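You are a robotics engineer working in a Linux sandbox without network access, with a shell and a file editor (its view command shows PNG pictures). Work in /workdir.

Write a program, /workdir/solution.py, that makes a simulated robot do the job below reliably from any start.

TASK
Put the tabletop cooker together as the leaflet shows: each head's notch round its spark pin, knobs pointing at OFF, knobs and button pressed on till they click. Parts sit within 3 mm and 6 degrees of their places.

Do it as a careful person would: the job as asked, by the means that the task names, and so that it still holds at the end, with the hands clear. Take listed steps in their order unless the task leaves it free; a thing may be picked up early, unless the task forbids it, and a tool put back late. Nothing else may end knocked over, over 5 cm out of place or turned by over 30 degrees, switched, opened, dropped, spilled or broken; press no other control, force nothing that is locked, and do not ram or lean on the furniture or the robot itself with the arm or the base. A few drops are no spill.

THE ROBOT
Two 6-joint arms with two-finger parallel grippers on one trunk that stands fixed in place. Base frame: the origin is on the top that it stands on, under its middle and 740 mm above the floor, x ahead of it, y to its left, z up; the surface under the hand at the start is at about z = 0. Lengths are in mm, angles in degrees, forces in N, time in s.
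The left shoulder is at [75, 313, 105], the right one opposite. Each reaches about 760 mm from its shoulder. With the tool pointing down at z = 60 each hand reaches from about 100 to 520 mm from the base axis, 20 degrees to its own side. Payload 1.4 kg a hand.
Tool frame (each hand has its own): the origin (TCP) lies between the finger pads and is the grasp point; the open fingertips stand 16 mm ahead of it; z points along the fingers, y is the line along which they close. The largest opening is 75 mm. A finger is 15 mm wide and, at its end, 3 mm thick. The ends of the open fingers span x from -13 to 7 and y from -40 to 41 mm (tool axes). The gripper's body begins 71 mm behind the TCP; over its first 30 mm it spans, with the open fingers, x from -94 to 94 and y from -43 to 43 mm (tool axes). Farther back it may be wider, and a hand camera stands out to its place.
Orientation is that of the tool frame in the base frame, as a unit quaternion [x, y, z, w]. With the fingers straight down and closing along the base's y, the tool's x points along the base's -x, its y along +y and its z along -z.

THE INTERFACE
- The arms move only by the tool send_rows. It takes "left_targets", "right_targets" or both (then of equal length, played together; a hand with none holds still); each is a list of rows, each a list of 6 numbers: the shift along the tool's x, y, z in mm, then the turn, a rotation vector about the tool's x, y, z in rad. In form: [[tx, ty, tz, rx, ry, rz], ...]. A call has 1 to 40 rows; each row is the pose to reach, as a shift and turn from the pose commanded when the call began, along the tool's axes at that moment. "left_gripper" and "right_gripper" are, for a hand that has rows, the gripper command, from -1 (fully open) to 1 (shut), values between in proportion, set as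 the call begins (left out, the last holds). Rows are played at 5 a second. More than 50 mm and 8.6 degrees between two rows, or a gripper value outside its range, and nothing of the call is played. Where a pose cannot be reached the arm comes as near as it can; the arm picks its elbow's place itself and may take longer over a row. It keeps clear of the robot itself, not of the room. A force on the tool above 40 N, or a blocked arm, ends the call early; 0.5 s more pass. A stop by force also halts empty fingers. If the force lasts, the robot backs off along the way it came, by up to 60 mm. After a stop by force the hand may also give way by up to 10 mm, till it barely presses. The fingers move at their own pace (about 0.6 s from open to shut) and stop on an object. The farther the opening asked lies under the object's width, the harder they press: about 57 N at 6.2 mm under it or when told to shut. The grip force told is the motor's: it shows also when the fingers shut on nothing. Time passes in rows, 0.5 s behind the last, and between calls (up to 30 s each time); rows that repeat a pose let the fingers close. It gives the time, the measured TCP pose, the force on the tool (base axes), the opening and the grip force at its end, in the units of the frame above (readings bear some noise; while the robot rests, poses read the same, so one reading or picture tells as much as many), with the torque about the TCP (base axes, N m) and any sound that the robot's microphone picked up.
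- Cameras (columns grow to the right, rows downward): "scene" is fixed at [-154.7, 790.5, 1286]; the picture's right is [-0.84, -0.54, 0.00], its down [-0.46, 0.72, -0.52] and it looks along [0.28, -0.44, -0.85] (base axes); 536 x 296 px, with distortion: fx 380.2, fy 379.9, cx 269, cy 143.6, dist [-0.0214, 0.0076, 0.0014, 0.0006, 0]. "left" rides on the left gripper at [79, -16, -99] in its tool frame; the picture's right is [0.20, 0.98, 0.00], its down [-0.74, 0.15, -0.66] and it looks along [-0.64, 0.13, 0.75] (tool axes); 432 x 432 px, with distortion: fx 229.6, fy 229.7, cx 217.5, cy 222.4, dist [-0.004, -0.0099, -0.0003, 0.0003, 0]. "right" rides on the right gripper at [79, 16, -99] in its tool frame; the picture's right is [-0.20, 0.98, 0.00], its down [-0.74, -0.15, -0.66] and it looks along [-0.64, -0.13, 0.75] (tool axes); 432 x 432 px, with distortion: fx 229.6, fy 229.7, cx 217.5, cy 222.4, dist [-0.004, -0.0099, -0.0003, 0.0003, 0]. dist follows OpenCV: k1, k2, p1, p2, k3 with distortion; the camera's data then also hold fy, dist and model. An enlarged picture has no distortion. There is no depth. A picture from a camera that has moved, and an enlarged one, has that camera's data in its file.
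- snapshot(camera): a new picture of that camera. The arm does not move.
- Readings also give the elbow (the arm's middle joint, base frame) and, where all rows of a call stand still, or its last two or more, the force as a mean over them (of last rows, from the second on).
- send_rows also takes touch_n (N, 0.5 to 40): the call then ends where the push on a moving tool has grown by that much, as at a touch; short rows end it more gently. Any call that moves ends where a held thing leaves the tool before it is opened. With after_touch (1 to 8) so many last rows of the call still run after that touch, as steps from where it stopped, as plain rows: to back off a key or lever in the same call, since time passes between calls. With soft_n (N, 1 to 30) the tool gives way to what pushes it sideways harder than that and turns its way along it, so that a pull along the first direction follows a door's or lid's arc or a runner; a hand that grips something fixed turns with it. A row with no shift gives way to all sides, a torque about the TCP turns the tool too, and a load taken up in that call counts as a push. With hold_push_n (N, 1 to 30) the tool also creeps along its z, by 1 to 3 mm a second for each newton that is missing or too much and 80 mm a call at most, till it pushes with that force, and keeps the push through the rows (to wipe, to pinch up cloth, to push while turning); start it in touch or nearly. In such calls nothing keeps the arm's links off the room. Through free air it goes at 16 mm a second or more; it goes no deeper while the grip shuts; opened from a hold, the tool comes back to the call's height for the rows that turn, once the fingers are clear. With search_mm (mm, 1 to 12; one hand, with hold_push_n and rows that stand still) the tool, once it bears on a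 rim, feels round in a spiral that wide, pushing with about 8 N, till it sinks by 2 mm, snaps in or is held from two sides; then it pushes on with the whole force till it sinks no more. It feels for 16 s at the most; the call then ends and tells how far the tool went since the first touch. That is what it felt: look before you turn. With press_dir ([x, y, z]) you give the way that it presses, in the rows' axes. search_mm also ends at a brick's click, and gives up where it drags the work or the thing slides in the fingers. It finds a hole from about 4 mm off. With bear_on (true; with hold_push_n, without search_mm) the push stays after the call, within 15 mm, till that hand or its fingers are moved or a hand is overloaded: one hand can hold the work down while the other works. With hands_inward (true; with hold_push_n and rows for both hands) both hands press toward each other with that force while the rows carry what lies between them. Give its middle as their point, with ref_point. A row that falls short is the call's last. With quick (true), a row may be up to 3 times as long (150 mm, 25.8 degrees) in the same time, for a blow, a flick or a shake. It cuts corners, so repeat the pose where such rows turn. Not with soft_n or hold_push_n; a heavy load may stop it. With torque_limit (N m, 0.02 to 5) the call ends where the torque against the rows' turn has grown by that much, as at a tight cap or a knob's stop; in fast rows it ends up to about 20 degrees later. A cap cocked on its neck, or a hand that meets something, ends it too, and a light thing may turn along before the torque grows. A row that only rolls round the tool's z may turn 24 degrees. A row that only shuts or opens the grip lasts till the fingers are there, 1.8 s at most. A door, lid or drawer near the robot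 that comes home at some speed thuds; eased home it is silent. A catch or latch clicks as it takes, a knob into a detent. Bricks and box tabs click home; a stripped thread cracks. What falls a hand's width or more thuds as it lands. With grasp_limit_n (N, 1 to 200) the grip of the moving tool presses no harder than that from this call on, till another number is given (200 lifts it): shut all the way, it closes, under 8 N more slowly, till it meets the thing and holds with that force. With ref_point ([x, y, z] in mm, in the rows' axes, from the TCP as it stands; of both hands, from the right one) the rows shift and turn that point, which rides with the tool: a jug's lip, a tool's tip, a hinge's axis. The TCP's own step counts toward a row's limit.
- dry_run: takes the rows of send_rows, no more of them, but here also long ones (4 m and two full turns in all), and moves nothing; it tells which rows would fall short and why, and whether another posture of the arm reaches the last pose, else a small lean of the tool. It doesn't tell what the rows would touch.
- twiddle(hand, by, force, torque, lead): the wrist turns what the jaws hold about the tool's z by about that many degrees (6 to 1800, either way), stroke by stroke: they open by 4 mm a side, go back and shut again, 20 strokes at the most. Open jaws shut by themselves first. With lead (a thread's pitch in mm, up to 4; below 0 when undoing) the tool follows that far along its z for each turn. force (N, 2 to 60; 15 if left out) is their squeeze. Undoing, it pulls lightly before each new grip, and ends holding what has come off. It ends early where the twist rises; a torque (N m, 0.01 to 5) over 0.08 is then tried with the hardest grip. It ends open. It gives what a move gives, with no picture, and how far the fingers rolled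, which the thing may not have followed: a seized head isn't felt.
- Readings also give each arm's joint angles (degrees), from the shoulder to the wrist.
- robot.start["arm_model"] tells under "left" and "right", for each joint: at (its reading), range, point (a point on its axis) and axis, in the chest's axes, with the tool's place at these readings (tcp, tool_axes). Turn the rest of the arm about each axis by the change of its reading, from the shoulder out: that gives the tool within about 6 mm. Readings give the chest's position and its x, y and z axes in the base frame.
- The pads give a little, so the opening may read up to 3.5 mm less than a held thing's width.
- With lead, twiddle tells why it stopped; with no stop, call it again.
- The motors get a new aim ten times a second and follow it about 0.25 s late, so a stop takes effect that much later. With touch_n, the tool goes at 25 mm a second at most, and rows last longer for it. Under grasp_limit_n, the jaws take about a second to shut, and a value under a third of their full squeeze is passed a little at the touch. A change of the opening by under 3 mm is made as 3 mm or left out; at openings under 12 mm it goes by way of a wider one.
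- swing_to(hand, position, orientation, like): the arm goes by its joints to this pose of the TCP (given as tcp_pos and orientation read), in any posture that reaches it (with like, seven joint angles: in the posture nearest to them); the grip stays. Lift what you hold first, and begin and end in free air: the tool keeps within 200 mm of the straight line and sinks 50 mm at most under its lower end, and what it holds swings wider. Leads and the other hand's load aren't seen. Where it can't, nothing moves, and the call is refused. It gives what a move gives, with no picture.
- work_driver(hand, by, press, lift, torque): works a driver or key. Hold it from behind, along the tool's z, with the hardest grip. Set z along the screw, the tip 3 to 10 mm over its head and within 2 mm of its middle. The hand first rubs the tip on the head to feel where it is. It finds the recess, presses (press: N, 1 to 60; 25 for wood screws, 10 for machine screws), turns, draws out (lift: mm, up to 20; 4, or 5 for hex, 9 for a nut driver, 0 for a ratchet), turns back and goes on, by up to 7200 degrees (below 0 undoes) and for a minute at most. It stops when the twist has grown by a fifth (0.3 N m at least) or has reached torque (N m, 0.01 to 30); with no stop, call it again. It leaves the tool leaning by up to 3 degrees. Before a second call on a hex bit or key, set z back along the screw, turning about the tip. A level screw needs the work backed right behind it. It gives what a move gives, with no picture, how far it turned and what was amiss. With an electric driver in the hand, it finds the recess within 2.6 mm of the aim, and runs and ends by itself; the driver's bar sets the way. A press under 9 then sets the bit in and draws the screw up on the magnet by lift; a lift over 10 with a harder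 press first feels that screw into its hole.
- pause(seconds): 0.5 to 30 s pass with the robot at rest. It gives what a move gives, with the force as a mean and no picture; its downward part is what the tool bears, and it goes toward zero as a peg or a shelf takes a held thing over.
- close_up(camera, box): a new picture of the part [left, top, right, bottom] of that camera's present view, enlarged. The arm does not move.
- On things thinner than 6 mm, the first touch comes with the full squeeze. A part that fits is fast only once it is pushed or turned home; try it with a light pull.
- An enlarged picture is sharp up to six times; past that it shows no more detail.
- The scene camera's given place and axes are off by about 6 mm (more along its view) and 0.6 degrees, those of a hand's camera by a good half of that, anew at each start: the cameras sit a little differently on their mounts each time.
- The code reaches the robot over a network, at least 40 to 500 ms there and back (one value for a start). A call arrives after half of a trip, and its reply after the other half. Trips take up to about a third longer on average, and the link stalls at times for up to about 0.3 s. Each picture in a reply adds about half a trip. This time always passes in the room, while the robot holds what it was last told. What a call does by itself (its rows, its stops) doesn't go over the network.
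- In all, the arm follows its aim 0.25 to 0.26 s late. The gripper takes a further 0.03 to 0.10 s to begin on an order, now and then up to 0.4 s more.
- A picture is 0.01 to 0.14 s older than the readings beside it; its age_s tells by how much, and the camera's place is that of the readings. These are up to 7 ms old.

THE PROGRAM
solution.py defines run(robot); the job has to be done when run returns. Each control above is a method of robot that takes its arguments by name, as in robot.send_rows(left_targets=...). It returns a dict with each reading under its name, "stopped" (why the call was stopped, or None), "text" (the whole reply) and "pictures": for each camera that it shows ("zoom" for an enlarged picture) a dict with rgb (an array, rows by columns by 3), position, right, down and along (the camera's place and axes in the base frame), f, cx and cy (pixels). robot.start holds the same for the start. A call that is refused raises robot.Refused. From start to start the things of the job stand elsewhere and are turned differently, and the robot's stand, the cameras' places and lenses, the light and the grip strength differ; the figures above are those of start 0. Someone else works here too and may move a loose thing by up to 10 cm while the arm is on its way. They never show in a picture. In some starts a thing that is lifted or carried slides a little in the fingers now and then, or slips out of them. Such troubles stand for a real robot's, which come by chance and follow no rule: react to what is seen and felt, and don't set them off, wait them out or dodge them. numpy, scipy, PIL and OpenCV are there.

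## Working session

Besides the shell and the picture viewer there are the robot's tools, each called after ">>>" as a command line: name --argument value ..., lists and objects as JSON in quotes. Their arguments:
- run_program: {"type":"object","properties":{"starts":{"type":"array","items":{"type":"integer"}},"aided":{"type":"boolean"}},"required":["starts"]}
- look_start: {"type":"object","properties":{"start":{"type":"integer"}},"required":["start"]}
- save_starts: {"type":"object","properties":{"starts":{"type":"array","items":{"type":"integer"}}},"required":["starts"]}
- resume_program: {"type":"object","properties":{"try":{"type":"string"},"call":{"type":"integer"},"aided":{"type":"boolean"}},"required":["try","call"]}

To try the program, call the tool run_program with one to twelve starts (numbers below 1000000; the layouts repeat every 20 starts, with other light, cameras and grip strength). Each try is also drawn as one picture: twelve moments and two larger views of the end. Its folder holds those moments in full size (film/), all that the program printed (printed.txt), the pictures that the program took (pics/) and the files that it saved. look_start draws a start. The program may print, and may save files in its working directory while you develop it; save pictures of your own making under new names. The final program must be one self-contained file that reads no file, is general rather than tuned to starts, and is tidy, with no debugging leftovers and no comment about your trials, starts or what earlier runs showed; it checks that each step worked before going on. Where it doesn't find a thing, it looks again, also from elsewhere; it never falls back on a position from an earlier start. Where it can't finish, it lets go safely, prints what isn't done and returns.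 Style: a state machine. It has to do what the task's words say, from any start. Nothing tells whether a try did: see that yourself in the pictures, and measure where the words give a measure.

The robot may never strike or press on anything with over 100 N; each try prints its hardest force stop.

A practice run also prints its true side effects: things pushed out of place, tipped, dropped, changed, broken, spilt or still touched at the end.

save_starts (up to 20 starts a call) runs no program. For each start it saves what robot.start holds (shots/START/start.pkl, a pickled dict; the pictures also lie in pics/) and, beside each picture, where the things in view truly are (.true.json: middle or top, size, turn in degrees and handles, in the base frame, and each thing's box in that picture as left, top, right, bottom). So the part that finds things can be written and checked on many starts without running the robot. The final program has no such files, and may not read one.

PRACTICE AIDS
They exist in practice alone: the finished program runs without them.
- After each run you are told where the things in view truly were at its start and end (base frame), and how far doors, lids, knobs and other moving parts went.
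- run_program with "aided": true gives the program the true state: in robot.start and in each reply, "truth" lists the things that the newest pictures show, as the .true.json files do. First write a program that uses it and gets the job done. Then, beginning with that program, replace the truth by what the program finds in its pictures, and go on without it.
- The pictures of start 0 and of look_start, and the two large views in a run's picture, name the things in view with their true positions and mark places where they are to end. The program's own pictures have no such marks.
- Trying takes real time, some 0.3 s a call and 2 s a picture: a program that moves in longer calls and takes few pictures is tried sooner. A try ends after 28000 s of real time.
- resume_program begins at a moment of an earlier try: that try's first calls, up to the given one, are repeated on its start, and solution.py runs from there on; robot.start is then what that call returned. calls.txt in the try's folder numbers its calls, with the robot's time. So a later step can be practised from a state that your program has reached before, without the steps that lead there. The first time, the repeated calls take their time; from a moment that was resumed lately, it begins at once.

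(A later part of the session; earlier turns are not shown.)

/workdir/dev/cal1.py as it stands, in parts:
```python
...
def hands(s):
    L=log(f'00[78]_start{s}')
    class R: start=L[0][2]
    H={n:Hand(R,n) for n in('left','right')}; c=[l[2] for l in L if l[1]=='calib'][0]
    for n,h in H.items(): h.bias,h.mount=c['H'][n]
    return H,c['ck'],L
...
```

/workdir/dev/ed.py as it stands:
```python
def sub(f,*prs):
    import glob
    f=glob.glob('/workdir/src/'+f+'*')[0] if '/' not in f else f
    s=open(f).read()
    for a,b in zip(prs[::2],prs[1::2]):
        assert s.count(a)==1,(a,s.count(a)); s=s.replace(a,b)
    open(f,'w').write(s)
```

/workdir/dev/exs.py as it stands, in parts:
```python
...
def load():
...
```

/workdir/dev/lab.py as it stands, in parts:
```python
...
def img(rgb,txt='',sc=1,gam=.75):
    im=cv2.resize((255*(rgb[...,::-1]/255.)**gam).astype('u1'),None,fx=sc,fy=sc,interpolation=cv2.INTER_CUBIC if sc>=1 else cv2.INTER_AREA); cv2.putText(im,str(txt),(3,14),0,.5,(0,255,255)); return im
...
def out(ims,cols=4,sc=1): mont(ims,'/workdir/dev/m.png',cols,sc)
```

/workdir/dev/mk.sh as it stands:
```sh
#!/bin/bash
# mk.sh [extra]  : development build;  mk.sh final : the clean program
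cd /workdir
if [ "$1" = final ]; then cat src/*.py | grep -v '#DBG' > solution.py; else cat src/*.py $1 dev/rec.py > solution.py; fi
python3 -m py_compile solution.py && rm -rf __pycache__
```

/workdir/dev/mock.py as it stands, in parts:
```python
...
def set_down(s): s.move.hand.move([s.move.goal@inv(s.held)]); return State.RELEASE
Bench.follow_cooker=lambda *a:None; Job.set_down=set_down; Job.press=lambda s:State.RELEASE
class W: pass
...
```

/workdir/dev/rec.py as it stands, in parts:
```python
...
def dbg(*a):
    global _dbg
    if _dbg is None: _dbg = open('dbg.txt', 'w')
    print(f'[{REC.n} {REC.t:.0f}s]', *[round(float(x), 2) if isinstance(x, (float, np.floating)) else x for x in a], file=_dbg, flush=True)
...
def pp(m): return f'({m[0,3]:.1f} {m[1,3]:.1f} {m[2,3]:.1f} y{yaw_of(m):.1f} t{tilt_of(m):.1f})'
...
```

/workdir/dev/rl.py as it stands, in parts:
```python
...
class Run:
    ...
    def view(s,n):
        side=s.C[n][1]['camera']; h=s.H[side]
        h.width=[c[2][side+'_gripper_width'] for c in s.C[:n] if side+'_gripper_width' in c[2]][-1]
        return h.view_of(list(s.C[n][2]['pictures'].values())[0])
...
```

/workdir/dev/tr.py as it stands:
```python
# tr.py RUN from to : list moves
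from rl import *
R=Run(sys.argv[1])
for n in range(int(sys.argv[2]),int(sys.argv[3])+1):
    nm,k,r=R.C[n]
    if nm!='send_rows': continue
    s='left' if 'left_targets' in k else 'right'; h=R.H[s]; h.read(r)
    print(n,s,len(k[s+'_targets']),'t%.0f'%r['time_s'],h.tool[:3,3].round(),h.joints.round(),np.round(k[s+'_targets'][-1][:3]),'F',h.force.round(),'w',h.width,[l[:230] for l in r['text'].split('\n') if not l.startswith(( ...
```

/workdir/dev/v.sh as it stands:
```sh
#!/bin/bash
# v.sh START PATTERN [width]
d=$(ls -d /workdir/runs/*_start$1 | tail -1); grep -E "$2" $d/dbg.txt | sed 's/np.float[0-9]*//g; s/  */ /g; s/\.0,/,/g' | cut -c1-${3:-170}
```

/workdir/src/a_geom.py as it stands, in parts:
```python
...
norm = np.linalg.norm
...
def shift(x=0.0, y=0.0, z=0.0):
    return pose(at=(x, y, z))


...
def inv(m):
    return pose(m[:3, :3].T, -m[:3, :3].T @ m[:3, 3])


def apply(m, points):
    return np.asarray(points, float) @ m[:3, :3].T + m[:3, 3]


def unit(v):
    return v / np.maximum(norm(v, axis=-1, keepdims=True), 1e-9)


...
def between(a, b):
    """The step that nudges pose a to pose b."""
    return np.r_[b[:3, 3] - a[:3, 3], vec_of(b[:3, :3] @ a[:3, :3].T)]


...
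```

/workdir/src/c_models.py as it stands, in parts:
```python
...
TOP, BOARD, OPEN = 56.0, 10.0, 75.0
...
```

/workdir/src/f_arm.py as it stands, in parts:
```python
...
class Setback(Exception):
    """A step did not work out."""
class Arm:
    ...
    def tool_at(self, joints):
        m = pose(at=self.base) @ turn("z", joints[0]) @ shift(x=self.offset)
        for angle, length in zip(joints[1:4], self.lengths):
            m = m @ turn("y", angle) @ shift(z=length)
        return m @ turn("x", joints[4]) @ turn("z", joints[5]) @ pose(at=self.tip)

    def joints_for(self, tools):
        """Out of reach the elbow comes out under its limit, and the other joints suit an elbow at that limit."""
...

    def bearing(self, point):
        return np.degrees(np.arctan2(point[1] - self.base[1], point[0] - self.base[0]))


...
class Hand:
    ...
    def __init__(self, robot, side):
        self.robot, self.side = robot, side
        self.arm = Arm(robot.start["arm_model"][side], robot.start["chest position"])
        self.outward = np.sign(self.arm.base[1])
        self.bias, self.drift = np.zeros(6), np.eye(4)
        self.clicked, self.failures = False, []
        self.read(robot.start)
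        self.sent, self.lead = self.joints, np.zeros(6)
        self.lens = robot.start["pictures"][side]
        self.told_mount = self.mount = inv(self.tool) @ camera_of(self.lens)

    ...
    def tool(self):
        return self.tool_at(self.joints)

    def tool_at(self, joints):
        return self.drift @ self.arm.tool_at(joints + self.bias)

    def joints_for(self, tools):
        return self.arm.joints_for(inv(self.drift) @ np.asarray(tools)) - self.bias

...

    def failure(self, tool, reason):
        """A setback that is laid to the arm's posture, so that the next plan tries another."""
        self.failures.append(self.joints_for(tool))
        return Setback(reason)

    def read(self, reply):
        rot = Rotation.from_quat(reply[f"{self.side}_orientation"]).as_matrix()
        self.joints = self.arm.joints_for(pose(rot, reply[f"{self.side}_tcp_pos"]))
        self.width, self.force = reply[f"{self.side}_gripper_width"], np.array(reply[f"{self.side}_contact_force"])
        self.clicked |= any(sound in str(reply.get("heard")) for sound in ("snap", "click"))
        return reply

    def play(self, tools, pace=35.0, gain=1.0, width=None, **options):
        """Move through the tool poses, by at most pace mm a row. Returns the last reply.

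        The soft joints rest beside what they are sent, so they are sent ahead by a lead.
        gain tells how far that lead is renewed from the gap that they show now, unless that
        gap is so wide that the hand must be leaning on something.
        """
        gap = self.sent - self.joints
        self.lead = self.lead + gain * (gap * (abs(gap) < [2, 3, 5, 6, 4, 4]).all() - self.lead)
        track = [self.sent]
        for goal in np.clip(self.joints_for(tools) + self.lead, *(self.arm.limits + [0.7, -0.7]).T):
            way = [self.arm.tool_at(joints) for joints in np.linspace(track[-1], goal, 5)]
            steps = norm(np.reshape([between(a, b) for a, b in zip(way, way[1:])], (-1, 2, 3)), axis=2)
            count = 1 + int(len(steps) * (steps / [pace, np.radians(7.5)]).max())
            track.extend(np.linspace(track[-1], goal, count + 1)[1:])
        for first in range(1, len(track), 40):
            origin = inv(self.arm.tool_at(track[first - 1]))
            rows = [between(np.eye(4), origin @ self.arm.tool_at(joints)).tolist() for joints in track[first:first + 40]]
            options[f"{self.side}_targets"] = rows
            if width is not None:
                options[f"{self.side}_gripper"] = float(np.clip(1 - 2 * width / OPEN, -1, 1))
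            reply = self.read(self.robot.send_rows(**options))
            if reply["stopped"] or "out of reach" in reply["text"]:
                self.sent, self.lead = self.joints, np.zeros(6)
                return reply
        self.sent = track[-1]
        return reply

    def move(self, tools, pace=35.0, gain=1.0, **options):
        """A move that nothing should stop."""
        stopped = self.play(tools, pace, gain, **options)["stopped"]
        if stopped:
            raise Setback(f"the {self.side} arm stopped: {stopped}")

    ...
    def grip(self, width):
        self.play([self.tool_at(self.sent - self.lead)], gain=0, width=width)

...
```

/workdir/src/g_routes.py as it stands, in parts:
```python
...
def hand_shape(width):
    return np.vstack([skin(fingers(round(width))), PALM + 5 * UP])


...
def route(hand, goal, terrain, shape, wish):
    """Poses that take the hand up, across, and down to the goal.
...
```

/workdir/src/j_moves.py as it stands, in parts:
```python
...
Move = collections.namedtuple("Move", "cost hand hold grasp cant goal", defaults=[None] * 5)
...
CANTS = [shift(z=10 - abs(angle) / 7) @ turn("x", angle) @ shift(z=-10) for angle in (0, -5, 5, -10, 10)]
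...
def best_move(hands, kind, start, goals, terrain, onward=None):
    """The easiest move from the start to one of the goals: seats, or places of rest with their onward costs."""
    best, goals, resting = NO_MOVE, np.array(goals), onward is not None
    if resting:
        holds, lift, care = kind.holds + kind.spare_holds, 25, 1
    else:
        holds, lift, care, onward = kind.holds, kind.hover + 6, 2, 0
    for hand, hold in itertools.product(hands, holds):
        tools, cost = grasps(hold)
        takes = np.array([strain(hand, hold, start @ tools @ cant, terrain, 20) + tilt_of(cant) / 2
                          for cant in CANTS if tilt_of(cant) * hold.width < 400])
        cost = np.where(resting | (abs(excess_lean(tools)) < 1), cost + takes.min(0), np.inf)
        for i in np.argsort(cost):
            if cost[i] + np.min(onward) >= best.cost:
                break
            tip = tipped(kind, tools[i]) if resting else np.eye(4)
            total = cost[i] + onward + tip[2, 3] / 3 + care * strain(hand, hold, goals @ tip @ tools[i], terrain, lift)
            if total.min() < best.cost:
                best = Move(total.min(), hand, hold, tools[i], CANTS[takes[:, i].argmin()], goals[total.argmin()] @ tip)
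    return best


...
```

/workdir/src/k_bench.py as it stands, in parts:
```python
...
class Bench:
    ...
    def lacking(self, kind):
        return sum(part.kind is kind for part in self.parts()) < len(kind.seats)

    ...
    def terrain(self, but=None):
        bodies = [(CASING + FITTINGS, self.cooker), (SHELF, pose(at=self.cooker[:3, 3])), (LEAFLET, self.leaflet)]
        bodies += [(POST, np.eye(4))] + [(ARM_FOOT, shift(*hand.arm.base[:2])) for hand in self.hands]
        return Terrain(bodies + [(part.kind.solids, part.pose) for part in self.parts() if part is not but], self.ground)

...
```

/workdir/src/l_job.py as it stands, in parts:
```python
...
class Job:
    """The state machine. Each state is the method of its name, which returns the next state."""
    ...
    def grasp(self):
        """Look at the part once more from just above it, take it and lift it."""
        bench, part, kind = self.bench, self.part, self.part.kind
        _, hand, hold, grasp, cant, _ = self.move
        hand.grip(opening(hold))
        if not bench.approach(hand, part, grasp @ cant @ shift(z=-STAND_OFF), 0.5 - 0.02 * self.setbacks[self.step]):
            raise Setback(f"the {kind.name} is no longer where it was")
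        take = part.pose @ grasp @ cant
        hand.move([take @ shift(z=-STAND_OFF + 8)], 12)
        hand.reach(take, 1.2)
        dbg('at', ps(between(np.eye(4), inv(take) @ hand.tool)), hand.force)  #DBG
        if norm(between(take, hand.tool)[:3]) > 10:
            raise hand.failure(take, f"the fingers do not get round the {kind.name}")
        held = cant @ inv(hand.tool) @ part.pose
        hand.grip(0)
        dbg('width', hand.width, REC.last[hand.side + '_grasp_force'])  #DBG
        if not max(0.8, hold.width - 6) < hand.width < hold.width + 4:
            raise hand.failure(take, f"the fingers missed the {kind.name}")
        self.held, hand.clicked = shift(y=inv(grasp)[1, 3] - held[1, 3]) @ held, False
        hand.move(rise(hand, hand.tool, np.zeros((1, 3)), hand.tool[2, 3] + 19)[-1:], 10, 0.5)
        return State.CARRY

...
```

```bash
cd /workdir; dev/v.sh 75 'plan lid 1|SETBACK|examine lid|CHECK lid 1' 250; dev/v.sh 75 '.' 150 | sed -n '/plan lid 1/,/CHECK lid 1/p' | grep -E 'pre |at \[|width|sight lid|lowered|rival'
```

```text
[76 104s] examine lid (202.0 424.0 9.0 y0.0 t0.0) [((0.86), '(207.4 424.0 7.1 y5.0 t28.7)'), ((0.86), '(207.4 424.0 7.1 y0.0 t28.7)')]
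[92 130s] examine lid (206.0 -38.0 9.0 y0.0 t0.0) [((0.89), '(210.6 -32.1 6.1 y-0.5 t27.1)'), ((0.89), '(210.6 -32.1 6.1 y-0.4 t27.1)')]
[324 368s] plan lid 1 (207.4 424.0 7.1 y5.0 t28.7) left cost 7.19 7.19 hold (0, 0, 9.5) lean 10 cant 0 goal (366.0 271.1 81.0 y-149.5 t0.0) [[62, -27, 140, 60, 15, -95], [-5, 14, 81, 82, -1, -4]]
[333 381s] SETBACK the fingers do not get round the lid
[372 434s] examine lid (202.0 424.0 9.0 y0.0 t0.0) [((0.86), '(209.0 424.7 5.9 y5.1 t28.7)'), ((0.86), '(209.0 424.7 5.9 y0.1 t28.8)')]
[389 454s] plan lid 1 (209.0 424.7 5.9 y0.1 t28.8) left cost 9.08 9.08 hold (0, 0, 9.5) lean 5 cant 0 goal (366.0 271.1 81.0 y0.5 t0.0) [[49, -27, 138, 52, 24, 45], [-5, 19, 75, 88, 0, -4]]
[400 468s] SETBACK the left arm stopped: stopped in row 4 (left hand): the held thing left the tool; the commanded pose is now the measured one
[439 516s] examine lid (138.0 414.0 9.0 y0.0 t0.0) [((0.52), '(140.2 419.6 -5.5 y0.1 t1.5)'), ((0.52), '(140.2 419.6 -5.5 y0.0 t1.5)')]
[453 527s] plan lid 1 (140.2 419.6 -5.5 y0.1 t1.5) left cost 4.39 4.39 hold (0, 0, 9.5) lean 5 cant 0 goal (366.0 271.1 81.0 y0.5 t0.0) [[41, -15, 129, 69, 2, 42], [-5, 19, 75, 88, 0, -4]]
[483 556s] CHECK lid 1 [-0.2 0.3 1.6 0.3 -1.4 0.1] 1
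[709 815s] RECHECK lid 1 [ 0. 0.1 1.9 0.4 -1.2 0.2] 1
[329 378s] pre [ 4.7 1.6 -1. -0. -0.5 -0. ] 0.85 123
[333 381s] at [ -2.2 0.3 -26. -0.2 -0.1 -0.1] [ 0. -0.4 0.4]
[380 449s] sight lid (39.0 -78.4 24.9 y-0.0 t0.5) 0.64 135 | cooker [-0.2 -0.8 1.9 0.1 -0.2 0. ] 0.76 360
[393 461s] pre [ 1.8 1. -0.4 -0.7 0.8 -0.1] 0.65 127
[397 465s] at [-0.5 0.2 -5.9 -0.1 -0.3 -0. ] [ 0.4 -0.1 0.6]
[398 466s] width 50.4 59.9
[444 521s] sight lid (39.2 -77.8 25.2 y-0.1 t0.6) 0.65 135 | cooker [-0.8 -1.5 2. 0.2 -0.3 0.1] 0.79 337
[458 534s] pre [ 0.7 1.1 -0.6 0.4 -1.1 -0. ] 0.71 134
[462 537s] at [-0.7 -0.3 -2.6 0.1 -0.3 -0.3] [ 0.3 -0.9 9.6]
[463 539s] width 50.5 59.9
[467 544s] sight lid (41.6 79.7 45.3 y-0.4 t1.2) 0.84 95 | cooker [-0.4 -0.7 0.6 -0.1 -0. -0.2] 0.81 335
[470 546s] sight lid (39.0 79.7 38.7 y-0.5 t0.5) 0.81 95 | cooker [-0.2 -0.8 0.6 -0.1 -0. -0.2] 0.79 344
[473 549s] sight lid (40.4 78.2 36.6 y-0.4 t0.2) 0.8 95 | cooker [-0.2 -0.7 0.6 -0.1 -0. -0.2] 0.79 332
[474 551s] lowered [-0. -0.1 0.9 0.2 -0.8 0.1] [3.4 0.4 4.3] []
[476 551s] sight lid (39.5 78.2 25.9 y-0.3 t0.5) 0.66 95 | cooker [-0.1 -0.9 0.8 -0.1 -0. -0.2] 0.74 338
[483 556s] sight lid (39.8 78.3 26.5 y0.1 t1.5) 0.57 133 | cooker [-0.7 0.1 -0.1 -0.1 -0.2 -0.1] 0.78 417
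```

```bash
cd /workdir/dev; cat > /tmp/s.py <<'E'
import sys; sys.path.insert(0,'/workdir/dev')
from rl import *
R=Run('75'); ims=[]
for n in (76,393,439,458,466,482,708,379):
    while R.C[n][0]!='close_up': n-=1
    ims.append(img(R.view(n).rgb,n,.8,.5))
out(ims,4)
E
python3 /tmp/s.py;  cd ..; dev/v.sh 75 '^\[(439|44[0-2]) ' 330
```

```text
[439 516s] examine lid (138.0 414.0 9.0 y0.0 t0.0) [((0.52), '(140.2 419.6 -5.5 y0.1 t1.5)'), ((0.52), '(140.2 419.6 -5.5 y0.0 t1.5)')]
[441 517s] again [((0.71), '(140.2 419.6 -5.5 y0.1 t1.5)'), ((0.71), '(140.2 419.6 -5.5 y0.0 t1.5)'), ((0.71), '(140.2 419.6 -5.5 y0.3 t1.5)'), ((0.71), '(140.2 419.6 -5.5 y0.0 t1.5)'), ((0.71), '(140.2 419.6 -5.5 y-0.4 t1.5)')]
[441 517s] == REVIEW
[441 517s] == CHECK
```

View /workdir/dev/m.png

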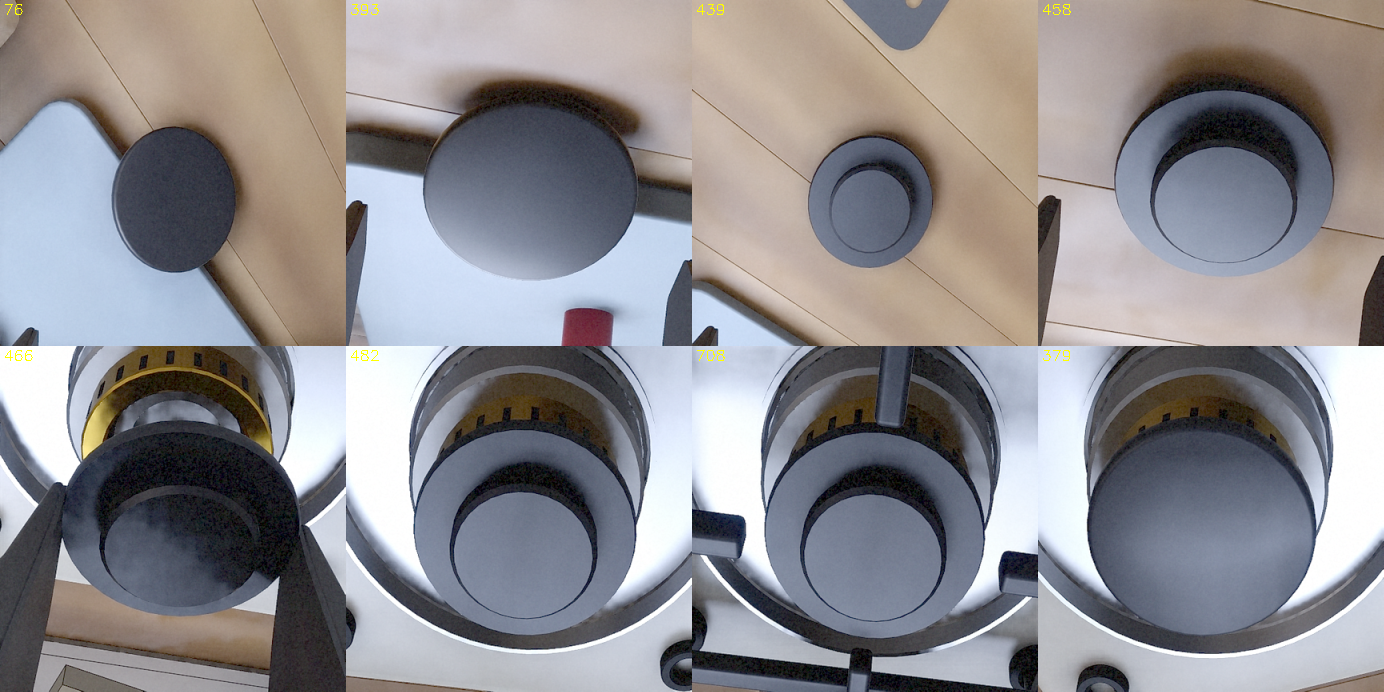

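```bash
cd /workdir; cut -c1-900 runs/014_start6/printed.txt; cd dev; python3 tr.py 75 394 400 | cut -c1-260; python3 - <<'E'
import pickle,collections,re
P=pickle.load(open('/workdir/runs/016_start15/probe.pkl','rb'))
c=collections.Counter(re.sub(r'(-?[\d.]+(, )?)+','N',t)[:330] for _,_,t in P)
for k,v in c.most_common(4): print(v,repr(k))
E
```

```text
{'stopped': 'None', 'text': "left hand would fall short: row 24, 25, 26, 27, 28, 29, 30, 31, 32, 33 (row 24: the arm would meet the robot's body; short by 13.0 mm and 0.0 degrees; no clear posture reaches the last pose from here)", 'left hand would fall short': "row 24, 25, 26, 27, 28, 29, 30, 31, 32, 33 (row 24: the arm would meet the robot's body; short by 13.0 mm and 0.0 degrees; no clear posture reaches the last pose from here)", 'truth': "[{'name': 'tabletop cooker', 'centre': [331.0, 125.0, 41.0], 'size': [320.0, 256.0, 81.0], 'yaw': -93.0, 'tilt': 0, 'foot_top_z': [0.0, 81.0]}, {'name': 'drip ring', 'centre': [232.0, 566.0, 16.0], 'size': [106.0, 106.0, 11.0], 'yaw': 127.0, 'tilt': 0, 'foot_top_z': [10.0, 21.0]}, {'name': 'burner head', 'centre': [363.0, 362.0, 20.0], 'size': [56.0, 56.0, 20.0], 'yaw': -115.0, 'tilt': 0, 'foot_top_z': [10.0, 30.0]}, {'name': 'flame ring', 'centre'
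394 left 1 t462 [190. 426.  43.] [ 52. -29. 133.  60.  26.  48.] [-2.  2.  8.] F [-2.  4.  3.] w 65.9 []
395 left 3 t463 [198. 426.  27.] [ 50. -26. 136.  54.  25.  46.] [ 1.  2. 24.] F [-1.  0.  2.] w 65.9 ["left hand out of reach, approached as far as the arm can: row 3 (row 3: the arm would meet the robot's body; short by 7.0 mm and 0.0 degrees)"]
396 left 1 t464 [198. 426.  27.] [ 49. -26. 136.  54.  25.  45.] [0. 0. 6.] F [-1.  1.  1.] w 65.9 ["left hand out of reach, approached as far as the arm can: row 1 (row 1: the arm would meet the robot's body; short by 6.0 mm and 0.0 degrees)"]
397 left 1 t465 [198. 426.  27.] [ 49. -26. 136.  54.  25.  45.] [0. 0. 6.] F [ 0. -0.  1.] w 65.9 ["left hand out of reach, approached as far as the arm can: row 1 (row 1: the arm would meet the robot's body; short by 6.0 mm and 0.0 degrees)"]
398 left 1 t466 [198. 425.  27.] [ 49. -26. 136.  54.  24.  45.] [-0.  0.  0.] F [-0. -0.  1.] w 50.4 []
399 left 2 t467 [197. 422.  41.] [ 49. -27. 133.  60.  24.  45.] [-10.  -2. -17.] F [ 0.  0. -2.] w 50.4 []
400 left 16 t468 [198. 422. 106.] [ 48. -30. 119.  75.  24.  44.] [-180. -137.    5.] F [-1.  0. -2.] w 0.0 ['stopped in row 4 (left hand): the held thing left the tool; the commanded pose is now the measured one']
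195 "right hand would fall short: row N (row N: the arm would meet the robot's body; short by N mm and N degrees; no clear posture reaches the last pose from here)"
192 "left hand would fall short: row N (row N: the arm would meet the robot's body; short by N mm and N degrees; no clear posture reaches the last pose from here)"
102 'every row is in reach'
61 "left hand would fall short: row N (row N: the arm would meet the robot's body; short by N mm and N degrees; no clear posture reaches the last pose from here; it does with the tool turned by [N] degrees about the base axes)"
```

```bash
cd /workdir/dev; cp -r ../src /tmp/src_020; python3 - <<'E'
from ed import sub
sub('f_','''    def failure(self''','''    def clears_itself(self, tool):
        """Whether the folded arm can stand at the pose, and a little nearer to its foot, without meeting the robot."""
        joints = self.joints_for(shift(*3 * unit(self.arm.base[:2] - tool[:2, 3])) @ tool)
        if joints[2] < 118:
            return True
        reply = self.robot.dry_run(**{f"{self.side}_targets": self.arm.rows(self.sent, [joints])})
        return "no clear posture" not in reply["text"]

    def failure(self''','''            origin = inv(self.arm.tool_at(track[first - 1]))
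            rows = [between(np.eye(4), origin @ self.arm.tool_at(joints)).tolist() for joints in track[first:first + 40]]
            options[f"{self.side}_targets"] = rows
''','''            options[f"{self.side}_targets"] = self.arm.rows(track[first - 1], track[first:first + 40])
''','''    def bearing(self''','''    def rows(self, start, track):
        """A track of joint angles as the robot takes it: shifts and turns from the tool's pose at the start."""
        origin = inv(self.tool_at(start))
        return [between(np.eye(4), origin @ self.tool_at(joints)).tolist() for joints in track]

    def bearing(self''','''            if reply["stopped"] or "out of reach" in reply["text"]:
''','''            self.short = "out of reach" in reply["text"]
            if reply["stopped"] or self.short:
''','self.clicked, self.failures = False, []','self.clicked, self.short, self.failures = False, False, []')
sub('l_','if norm(between(take, hand.tool)[:3]) > 10:','if norm(between(take, hand.tool)[:3]) > (4 if hand.short else 10):')
sub('j_','''            if total.min() < best.cost:
                best = Move(total.min(), hand, hold, tools[i], CANTS[takes[:, i].argmin()], goals[total.argmin()] @ tip)
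''','''            cant, goal = CANTS[takes[:, i].argmin()], goals[total.argmin()] @ tip
            if total.min() < best.cost and all(map(hand.clears_itself, (start @ tools[i] @ cant, goal @ tools[i]))):
                best = Move(total.min(), hand, hold, tools[i], cant, goal)
''')
E
sed -i 's/^Bench.follow_cooker=/Hand.clears_itself=lambda *a:True; Bench.follow_cooker=/' mock.py
cat > dr1.py <<'E'
import builtins
_carry = Job.carry; _dropped = set(); _rng = np.random.default_rng()
def print(*a, **k):
    if 'file' in k: builtins.print(*a, **k)
def carry(self):
    if self.step in _dropped: return _carry(self)
    if not _dropped:
        h = self.bench.hands[0]
        for J in ([61,-27,139,61,15,-96],[48,-27,137,52,23,44],[45,-24,131,76,5,-42],[-7,-35,139,64,-8,46],[41,-15,129,69,2,42],[34,-30,132,82,-5,-83]):
            dbg('dry', J, self.robot.dry_run(left_targets=h.arm.rows(h.sent, [np.array(J, float)]))['text'])
    _dropped.add(self.step)
    kind, hand = self.part.kind, self.move.hand
    load = apply(self.held, kind.skin)
    way = route(hand, shift(z=kind.hover) @ self.move.goal @ inv(self.held), self.bench.terrain(), np.vstack([hand_shape(hand.width), load]), 12 + norm(load, axis=1).max() / 7)
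    J = hand.joints_for([hand.tool] + way); T = [hand.tool_at(j) for a, b in zip(J, J[1:]) for j in np.linspace(a, b, 2 + int(norm(between(hand.tool_at(a), hand.tool_at(b))[:3]) / 30))[1:]]
    k = int(_rng.uniform(0.15, 0.85) * len(T)) + 1
    hand.move(T[:k]); dbg('DROP', kind.name, pp(hand.tool @ self.held))
    hand.move(T[k:k + 2], width=min(OPEN, hand.width + 10)); hand.grip(0)
    self.setbacks[self.step] = 3
    raise Setback('dropped')
Job.carry = carry
_survey = Job.survey
def survey(self):
    s = _survey(self)
    if self.step and self.bench.lacking(self.step[0]):
        dbg('LOST', self.step[0].name); self.setbacks[self.step] = 9
    return s
Job.survey = survey
E
cd ..; dev/mk.sh dev/dr1.py
```

```text
(no output)
```

>>> run_program --starts '[75,6,1,2,8,17]' --aided true

```text
start 75: the program ran to its end; ended at 488 s after 348 calls; force stops 0; side effects: none; picture: runs/021_start75/film.png
truly, at the start (base frame, mm): tabletop cooker middle [337.0, 191.0, 41.0], turned -90.0 degrees; drip ring middle [240.0, 565.0, 16.0], turned 104.0 degrees; burner head middle [413.0, 412.0, 20.0], turned -115.0 degrees; flame ring middle [333.0, 412.0, 17.0], turned -90.0 degrees; burner lid middle [206.0, 424.0, 13.0], turned -50.0 degrees; pan support middle [454.0, 625.0, 28.0], turned -103.0 degrees; drip ring middle [270.0, -262.0, 15.0], turned -16.0 degrees; burner head middle [413.0, -52.0, 20.0], turned -65.0 degrees; flame ring middle [297.0, -37.0, 17.0], turned -16.0 degrees; burner lid middle [205.0, -32.0, 13.0], turned 94.0 degrees; pan support middle [523.0, -190.0, 28.0], turned -84.0 degrees; cooker knob middle [547.0, 430.0, 19.0], turned 81.0 degrees; cooker knob middle [504.0, -74.0, 24.0], turned 104.0 degrees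; spark button middle [307.0, 466.0, 19.0], turned 25.0 degrees; drying board middle [373.0, -135.0, 5.0], turned -90.0 degrees; drying board middle [373.0, 495.0, 5.0], turned -90.0 degrees
truly, at the end (base frame, mm): tabletop cooker middle [337.0, 191.0, 41.0], turned -90.0 degrees; drip ring middle [365.0, 113.0, 62.0], turned 30.0 degrees; flame ring middle [333.0, 412.0, 17.0], turned -90.0 degrees; burner lid middle [206.0, 424.0, 13.0], turned -50.0 degrees; drip ring middle [382.0, -69.0, 28.0], turned 31.0 degrees; burner head middle [413.0, -52.0, 20.0], turned -65.0 degrees; flame ring middle [297.0, -37.0, 17.0], turned -16.0 degrees; burner lid middle [205.0, -32.0, 13.0], turned 94.0 degrees; pan support middle [523.0, -190.0, 28.0], turned -84.0 degrees; cooker knob middle [547.0, 430.0, 19.0], turned 81.0 degrees; cooker knob middle [504.0, -74.0, 24.0], turned 104.0 degrees; spark button middle [307.0, 466.0, 19.0], turned 25.0 degrees; drying board middle [373.0, -135.0, 5.0], turned -90.0 degrees; cooker leaflet middle [643.0, 180.0, 133.0], turned -90.0 degrees; drying board middle [373.0, 495.0, 5.0], turned -90.0 degrees

start 6: the program ran to its end; ended at 516 s after 275 calls; force stops 0; side effects: none; picture: runs/021_start6/film.png
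truly, at the start (base frame, mm): tabletop cooker middle [331.0, 125.0, 41.0], turned -93.0 degrees; drip ring middle [232.0, 566.0, 16.0], turned 127.0 degrees; burner head middle [363.0, 362.0, 20.0], turned -115.0 degrees; flame ring middle [283.0, 362.0, 17.0], turned -90.0 degrees; burner lid middle [169.0, 343.0, 16.0], turned -170.0 degrees; pan support middle [401.0, 535.0, 28.0], turned -93.0 degrees; drip ring middle [227.0, -276.0, 16.0], turned 5.0 degrees; burner head middle [415.0, -154.0, 20.0], turned -100.0 degrees; flame ring middle [305.0, -89.0, 17.0], turned 5.0 degrees; burner lid middle [175.0, -111.0, 16.0], turned -67.0 degrees; pan support middle [411.0, -295.0, 28.0], turned 26.0 degrees; cooker knob middle [463.0, 372.0, 24.0], turned -90.0 degrees; cooker knob middle [493.0, -117.0, 20.0], turned -5.0 degrees; spark button middle [311.0, 425.0, 19.0], turned -90.0 degrees; drying board middle [323.0, 445.0, 5.0], turned -90.0 degrees; drying board middle [323.0, -185.0, 5.0], turned -90.0 degrees
truly, at the end (base frame, mm): tabletop cooker middle [331.0, 125.0, 41.0], turned -93.0 degrees; drip ring middle [355.0, 45.0, 62.0], turned 22.0 degrees; burner head middle [363.0, 362.0, 20.0], turned -115.0 degrees; flame ring middle [283.0, 362.0, 17.0], turned -90.0 degrees; burner lid middle [169.0, 343.0, 16.0], turned -170.0 degrees; pan support middle [401.0, 535.0, 28.0], turned -93.0 degrees; drip ring middle [385.0, -81.0, 40.0], turned 5.0 degrees; burner head middle [415.0, -154.0, 20.0], turned -100.0 degrees; flame ring middle [305.0, -89.0, 17.0], turned 5.0 degrees; burner lid middle [175.0, -111.0, 16.0], turned -67.0 degrees; pan support middle [411.0, -295.0, 28.0], turned 26.0 degrees; cooker knob middle [463.0, 372.0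, 24.0], turned -90.0 degrees; cooker knob middle [493.0, -117.0, 20.0], turned -5.0 degrees; spark button middle [311.0, 425.0, 19.0], turned -90.0 degrees; drying board middle [323.0, -185.0, 5.0], turned -90.0 degrees; drying board middle [323.0, 445.0, 5.0], turned -90.0 degrees

start 1: the program ran to its end; ended at 369 s after 259 calls; force stops 0; side effects: none; picture: runs/021_start1/film.png
truly, at the start (base frame, mm): tabletop cooker middle [344.0, 76.0, 41.0], turned -92.0 degrees; drip ring middle [311.0, 485.0, 16.0], turned 101.0 degrees; burner head middle [413.0, 312.0, 20.0], turned -115.0 degrees; flame ring middle [313.0, 329.0, 17.0], turned 77.0 degrees; burner lid middle [208.0, 295.0, 14.0], turned 27.0 degrees; pan support middle [483.0, 528.0, 28.0], turned 93.0 degrees; drip ring middle [283.0, -338.0, 16.0], turned -27.0 degrees; burner head middle [413.0, -152.0, 20.0], turned -65.0 degrees; flame ring middle [324.0, -153.0, 17.0], turned 57.0 degrees; burner lid middle [216.0, -163.0, 16.0], turned 124.0 degrees; pan support middle [466.0, -363.0, 28.0], turned 159.0 degrees; cooker knob middle [484.0, 332.0, 24.0], turned -100.0 degrees; cooker knob middle [493.0, -152.0, 24.0], turned -90.0 degrees; spark button middle [304.0, 387.0, 19.0], turned 24.0 degrees; drying board middle [373.0, -235.0, 5.0], turned -90.0 degrees; drying board middle [373.0, 395.0, 5.0], turned -90.0 degrees
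truly, at the end (base frame, mm): tabletop cooker middle [344.0, 76.0, 41.0], turned -92.0 degrees; drip ring middle [369.0, -4.0, 62.0], turned 28.0 degrees; burner head middle [413.0, 312.0, 20.0], turned -115.0 degrees; flame ring middle [313.0, 329.0, 17.0], turned 77.0 degrees; burner lid middle [208.0, 295.0, 14.0], turned 27.0 degrees; pan support middle [483.0, 528.0, 28.0], turned 93.0 degrees; drip ring middle [400.0, -93.0, 57.0], turned -3.0 degrees; burner head middle [413.0, -154.0, 20.0], turned -65.0 degrees; flame ring middle [324.0, -153.0, 17.0], turned 57.0 degrees; burner lid middle [216.0, -163.0, 16.0], turned 124.0 degrees; pan support middle [466.0, -363.0, 28.0], turned 159.0 degrees; cooker knob middle [484.0, 332.0, 24.0], turned -100.0 degrees; cooker knob middle [493.0, -152.0, 24.0], turned -90.0 degrees; spark button middle [304.0, 387.0, 19.0], turned 24.0 degrees; drying board middle [373.0, -235.0, 5.0], turned -90.0 degrees; drying board middle [373.0, 395.0, 5.0], turned -90.0 degrees

start 2: the program ran to its end; ended at 395 s after 300 calls; force stops 0; side effects: none; picture: runs/021_start2/film.png
truly, at the start (base frame, mm): tabletop cooker middle [381.0, 87.0, 41.0], turned -88.0 degrees; drip ring middle [234.0, 459.0, 16.0], turned -90.0 degrees; burner head middle [413.0, 312.0, 20.0], turned -115.0 degrees; flame ring middle [333.0, 312.0, 17.0], turned -90.0 degrees; burner lid middle [253.0, 312.0, 16.0], turned -90.0 degrees; pan support middle [438.0, 442.0, 33.0], turned -173.0 degrees; drip ring middle [204.0, -339.0, 16.0], turned 53.0 degrees; burner head middle [380.0, -163.0, 20.0], turned -69.0 degrees; flame ring middle [358.0, -279.0, 17.0], turned -4.0 degrees; burner lid middle [220.0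, -152.0, 16.0], turned -94.0 degrees; pan support middle [457.0, -323.0, 28.0], turned -92.0 degrees; cooker knob middle [557.0, 393.0, 14.0], turned -86.0 degrees; cooker knob middle [459.0, -169.0, 24.0], turned -94.0 degrees; spark button middle [325.0, 471.0, 19.0], turned -38.0 degrees; drying board middle [334.0, -243.0, 5.0], turned -94.0 degrees; drying board middle [373.0, 395.0, 5.0], turned -90.0 degrees
truly, at the end (base frame, mm): tabletop cooker middle [381.0, 87.0, 41.0], turned -88.0 degrees; drip ring middle [374.0, 338.0, 36.0], turned -121.0 degrees; burner head middle [413.0, 312.0, 20.0], turned -115.0 degrees; flame ring middle [333.0, 312.0, 17.0], turned -90.0 degrees; burner lid middle [253.0, 312.0, 16.0], turned -90.0 degrees; pan support middle [438.0, 442.0, 33.0], turned -173.0 degrees; drip ring middle [413.0, 10.0, 62.0], turned 160.0 degrees; burner head middle [380.0, -163.0, 20.0], turned -69.0 degrees; flame ring middle [358.0, -279.0, 17.0], turned -4.0 degrees; burner lid middle [220.0, -152.0, 16.0], turned -94.0 degrees; pan support middle [457.0, -323.0, 28.0], turned -92.0 degrees; cooker knob middle [557.0, 393.0, 14.0], turned -86.0 degrees; cooker knob middle [459.0, -169.0, 24.0], turned -94.0 degrees; spark button middle [325.0, 471.0, 19.0], turned -38.0 degrees; drying board middle [334.0, -243.0, 5.0], turned -94.0 degrees; drying board middle [373.0, 395.0, 5.0], turned -90.0 degrees

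start 8: the program ran to its end; ended at 393 s after 281 calls; force stops 0; side effects: none; picture: runs/021_start8/film.png
truly, at the start (base frame, mm): tabletop cooker middle [358.0, 80.0, 41.0], turned -90.0 degrees; drip ring middle [205.0, 480.0, 14.0], turned -145.0 degrees; burner head middle [409.0, 316.0, 20.0], turned -116.0 degrees; flame ring middle [310.0, 315.0, 17.0], turned 118.0 degrees; burner lid middle [228.0, 291.0, 16.0], turned -101.0 degrees; pan support middle [549.0, 430.0, 28.0], turned -126.0 degrees; drip ring middle [267.0, -337.0, 16.0], turned -97.0 degrees; burner head middle [413.0, -152.0, 20.0], turned -65.0 degrees; flame ring middle [333.0, -152.0, 17.0], turned -90.0 degrees; burner lid middle [205.0, -128.0, 13.0], turned 61.0 degrees; pan support middle [462.0, -298.0, 33.0], turned -9.0 degrees; cooker knob middle [489.0, 315.0, 24.0], turned -91.0 degrees; spark button middle [379.0, 451.0, 19.0], turned 50.0 degrees; drying board middle [373.0, -235.0, 5.0], turned -90.0 degrees; drying board middle [370.0, 400.0, 5.0], turned -91.0 degrees; cooker leaflet middle [643.0, 80.0, 133.0], turned -90.0 degrees
truly, at the end (base frame, mm): tabletop cooker middle [358.0, 80.0, 41.0], turned -90.0 degrees; drip ring middle [386.0, 2.0, 62.0], turned 113.0 degrees; burner head middle [409.0, 316.0, 20.0], turned -116.0 degrees; flame ring middle [310.0, 315.0, 17.0], turned 118.0 degrees; burner lid middle [228.0, 291.0, 16.0], turned -101.0 degrees; pan support middle [549.0, 431.0, 28.0], turned -126.0 degrees; drip ring middle [404.0, -104.0, 53.0], turned -62.0 degrees; burner head middle [413.0, -152.0, 20.0], turned -65.0 degrees; flame ring middle [333.0, -152.0, 17.0], turned -90.0 degrees; burner lid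 middle [205.0, -128.0, 13.0], turned 61.0 degrees; pan support middle [462.0, -298.0, 33.0], turned -9.0 degrees; cooker knob middle [489.0, 315.0, 24.0], turned -91.0 degrees; cooker knob middle [544.0, -185.0, 20.0], turned -160.0 degrees; spark button middle [379.0, 451.0, 19.0], turned 50.0 degrees; drying board middle [373.0, -235.0, 5.0], turned -90.0 degrees; drying board middle [370.0, 400.0, 5.0], turned -91.0 degrees

start 17: the program ran to its end; ended at 382 s after 274 calls; force stops 0; side effects: none; picture: runs/021_start17/film.png
truly, at the start (base frame, mm): tabletop cooker middle [351.0, 85.0, 41.0], turned -87.0 degrees; drip ring middle [253.0, 488.0, 16.0], turned -67.0 degrees; burner head middle [424.0, 334.0, 20.0], turned 91.0 degrees; flame ring middle [329.0, 323.0, 17.0], turned -91.0 degrees; burner lid middle [249.0, 324.0, 16.0], turned -91.0 degrees; pan support middle [453.0, 478.0, 33.0], turned -10.0 degrees; drip ring middle [227.0, -315.0, 16.0], turned -12.0 degrees; burner head middle [401.0, -181.0, 20.0], turned -70.0 degrees; flame ring middle [362.0, -333.0, 17.0], turned 23.0 degrees; burner lid middle [241.0, -168.0, 16.0], turned -95.0 degrees; pan support middle [509.0, -349.0, 28.0], turned 29.0 degrees; cooker knob middle [489.0, 321.0, 24.0], turned -91.0 degrees; cooker knob middle [480.0, -188.0, 24.0], turned -95.0 degrees; spark button middle [250.0, 375.0, 19.0], turned 90.0 degrees; drying board middle [354.0, -261.0, 5.0], turned -95.0 degrees; drying board middle [370.0, 405.0, 5.0], turned -91.0 degrees
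truly, at the end (base frame, mm): tabletop cooker middle [351.0, 85.0, 41.0], turned -87.0 degrees; drip ring middle [384.0, 8.0, 62.0], turned -142.0 degrees; burner head middle [424.0, 334.0, 20.0], turned 91.0 degrees; flame ring middle [329.0, 323.0, 17.0], turned -91.0 degrees; burner lid middle [249.0, 324.0, 16.0], turned -91.0 degrees; pan support middle [453.0, 478.0, 33.0], turned -10.0 degrees; drip ring middle [394.0, -101.0, 44.0], turned 3.0 degrees; burner head middle [401.0, -186.0, 20.0], turned -69.0 degrees; flame ring middle [362.0, -333.0, 17.0], turned 23.0 degrees; burner lid middle [241.0, -168.0, 16.0], turned -95.0 degrees; pan support middle [509.0, -349.0, 28.0], turned 29.0 degrees; cooker knob middle [489.0, 321.0, 24.0], turned -91.0 degrees; cooker knob middle [480.0, -188.0, 24.0], turned -95.0 degrees; spark button middle [250.0, 375.0, 19.0], turned 90.0 degrees; drying board middle [354.0, -261.0, 5.0], turned -95.0 degrees; drying board middle [370.0, 405.0, 5.0], turned -91.0 degrees
```

```bash
cd /workdir/dev; cat > /tmp/nd.py <<'E'
import sys; sys.path.insert(0,'/workdir/dev')
from rl import *
for d in sorted(glob.glob('/workdir/runs/0[12]*')):
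    if 'left the tool' not in open(d+'/printed.txt').read(): continue
    try: R=Run(d.split('/')[-1])
    except Exception as e: print(d,e); continue
    for n,(nm,k,r) in enumerate(R.C):
        if nm=='send_rows' and 'left the tool' in str(r['stopped']):
            s='left' if 'left_targets' in k else 'right'; m=n
            while R.C[m][1].get(s+'_gripper')!=1: m-=1
            g=R.C[m][2]; dv=np.array(r[s+'_tcp_pos'])-g[s+'_tcp_pos']
            print(d[-11:],n,'w',g[s+'_gripper_width'],'dt %.1f'%(r['time_s']-g['time_s']),'dxy %.0f dz %.0f'%(norm(dv[:2]),dv[2]))
E
python3 /tmp/nd.py; cd ..; dev/v.sh 75 'dry' 260; dev/v.sh 75 'DROP|LOST|SETBACK'; for s in 6 1 2 8 17; do dev/v.sh $s 'DROP|LOST' | tr '\n' ' '; echo; done; cat dev/p3.py
```

```text
/010_start2 297 w 44.3 dt 3.5 dxy 48 dz 83
/012_start1 305 w 50.7 dt 3.9 dxy 143 dz 113
013_start14 228 w 55.4 dt 3.4 dxy 41 dz 92
/013_start3 146 w 2.7 dt 1.6 dxy 1 dz 15
017_start29 238 w 45.3 dt 6.0 dxy 79 dz 90
017_start34 307 w 50.7 dt 5.2 dxy 50 dz 85
017_start51 352 w 50.8 dt 2.3 dxy 1 dz 21
017_start51 466 w 5.8 dt 5.7 dxy 28 dz 86
018_start29 349 w 5.7 dt 6.1 dxy 4 dz 127
019_start41 245 w 45.2 dt 3.6 dxy 22 dz 104
019_start43 355 w 50.4 dt 3.3 dxy 17 dz 76
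019_start52 172 w 56.7 dt 2.4 dxy 1 dz 19
019_start52 264 w 56.7 dt 4.1 dxy 68 dz 94
019_start52 327 w 56.7 dt 3.2 dxy 1 dz 94
020_start75 400 w 50.4 dt 2.4 dxy 3 dz 79
[111 153s] dry [61, -27, 139, 61, 15, -96] left hand would fall short: row 1 (row 1: the arm would meet the robot's body; short by 5.0 mm and 3.0 degrees; no clear posture reaches the last pose from here; it does with the tool turned by [5, -14, 2.0] degrees a
[112 153s] dry [48, -27, 137, 52, 23, 44] every row is in reach
[113 153s] dry [45, -24, 131, 76, 5, -42] left hand would fall short: row 1 (row 1: the arm would meet the robot's body; short by 5.0 mm and 1.0 degrees; no clear posture reaches the last pose from here; it does with the tool turned by [-11, -10, 1.0] degrees 
[114 153s] dry [-7, -35, 139, 64, -8, 46] every row is in reach
[115 153s] dry [41, -15, 129, 69, 2, 42] every row is in reach
[116 153s] dry [34, -30, 132, 82, -5, -83] left hand would fall short: row 1 (row 1: the arm would meet the robot's body; short by 16.0 mm and 4.0 degrees; no clear posture reaches the last pose from here; it does with the tool turned by [-14, 5, 2.0] degrees 
[117 157s] DROP drip ring (393.4 -32.8 158.8 y49.3 t2.9)
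[119 159s] SETBACK dropped
[181 256s] LOST drip ring
[212 290s] SETBACK a drip ring is not in view
[276 378s] DROP drip ring (396.8 -22.4 104.8 y-0.7 t22.6)
[278 380s] SETBACK dropped
[343 481s] LOST drip ring
[346 484s] SETBACK a drip ring is not in view
[123 231s] DROP drip ring (368.5 -60.4 142.7 y9.7 t0.5) [174 328s] LOST drip ring [269 500s] LOST drip ring 
[118 172s] DROP drip ring (391.7 -77.7 123.2 y35.6 t0.2) [170 246s] LOST drip ring [254 359s] LOST drip ring 
[123 167s] DROP drip ring (420.4 -27.0 123.4 y85.1 t0.4) [222 280s] DROP drip ring (374.7 334.8 121.3 y-33.2 t0.9) [294 381s] LOST drip ring 
[122 174s] DROP drip ring (403.2 -102.9 128.2 y35.0 t0.3) [177 254s] LOST drip ring [276 385s] LOST drip ring 
[126 181s] DROP drip ring (396.3 -102.7 136.5 y14.5 t0.7) [180 256s] LOST drip ring [269 374s] LOST drip ring 
from rl import *
ims=[]
for r in sys.argv[1:]:
    r,_,i=r.partition(':'); i=int(i or 0)
    R=Run(r); L=R.notes('loose')[i]; b=R.bench; b.ground=L['ground']; b.leaflet=L['leaflet']; b.loose=[Part(KN[n],m) for n,m in L['parts']]
    S=R.notes('survey')[i]; o=Overview(R.before(S['n'],S['count']),R.ck); print(r,pp(b.leaflet),pp(b.cooker))
    im=img(np.clip(np.exp(o.colours),0,255).astype('u1')); im[cv2.morphologyEx(b.terrain().heights,cv2.MORPH_GRADIENT,np.ones((2,2)))>8]=(0,255,0); ims.append(im[::-1,::-1].copy())
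out(ims,2,1)
```

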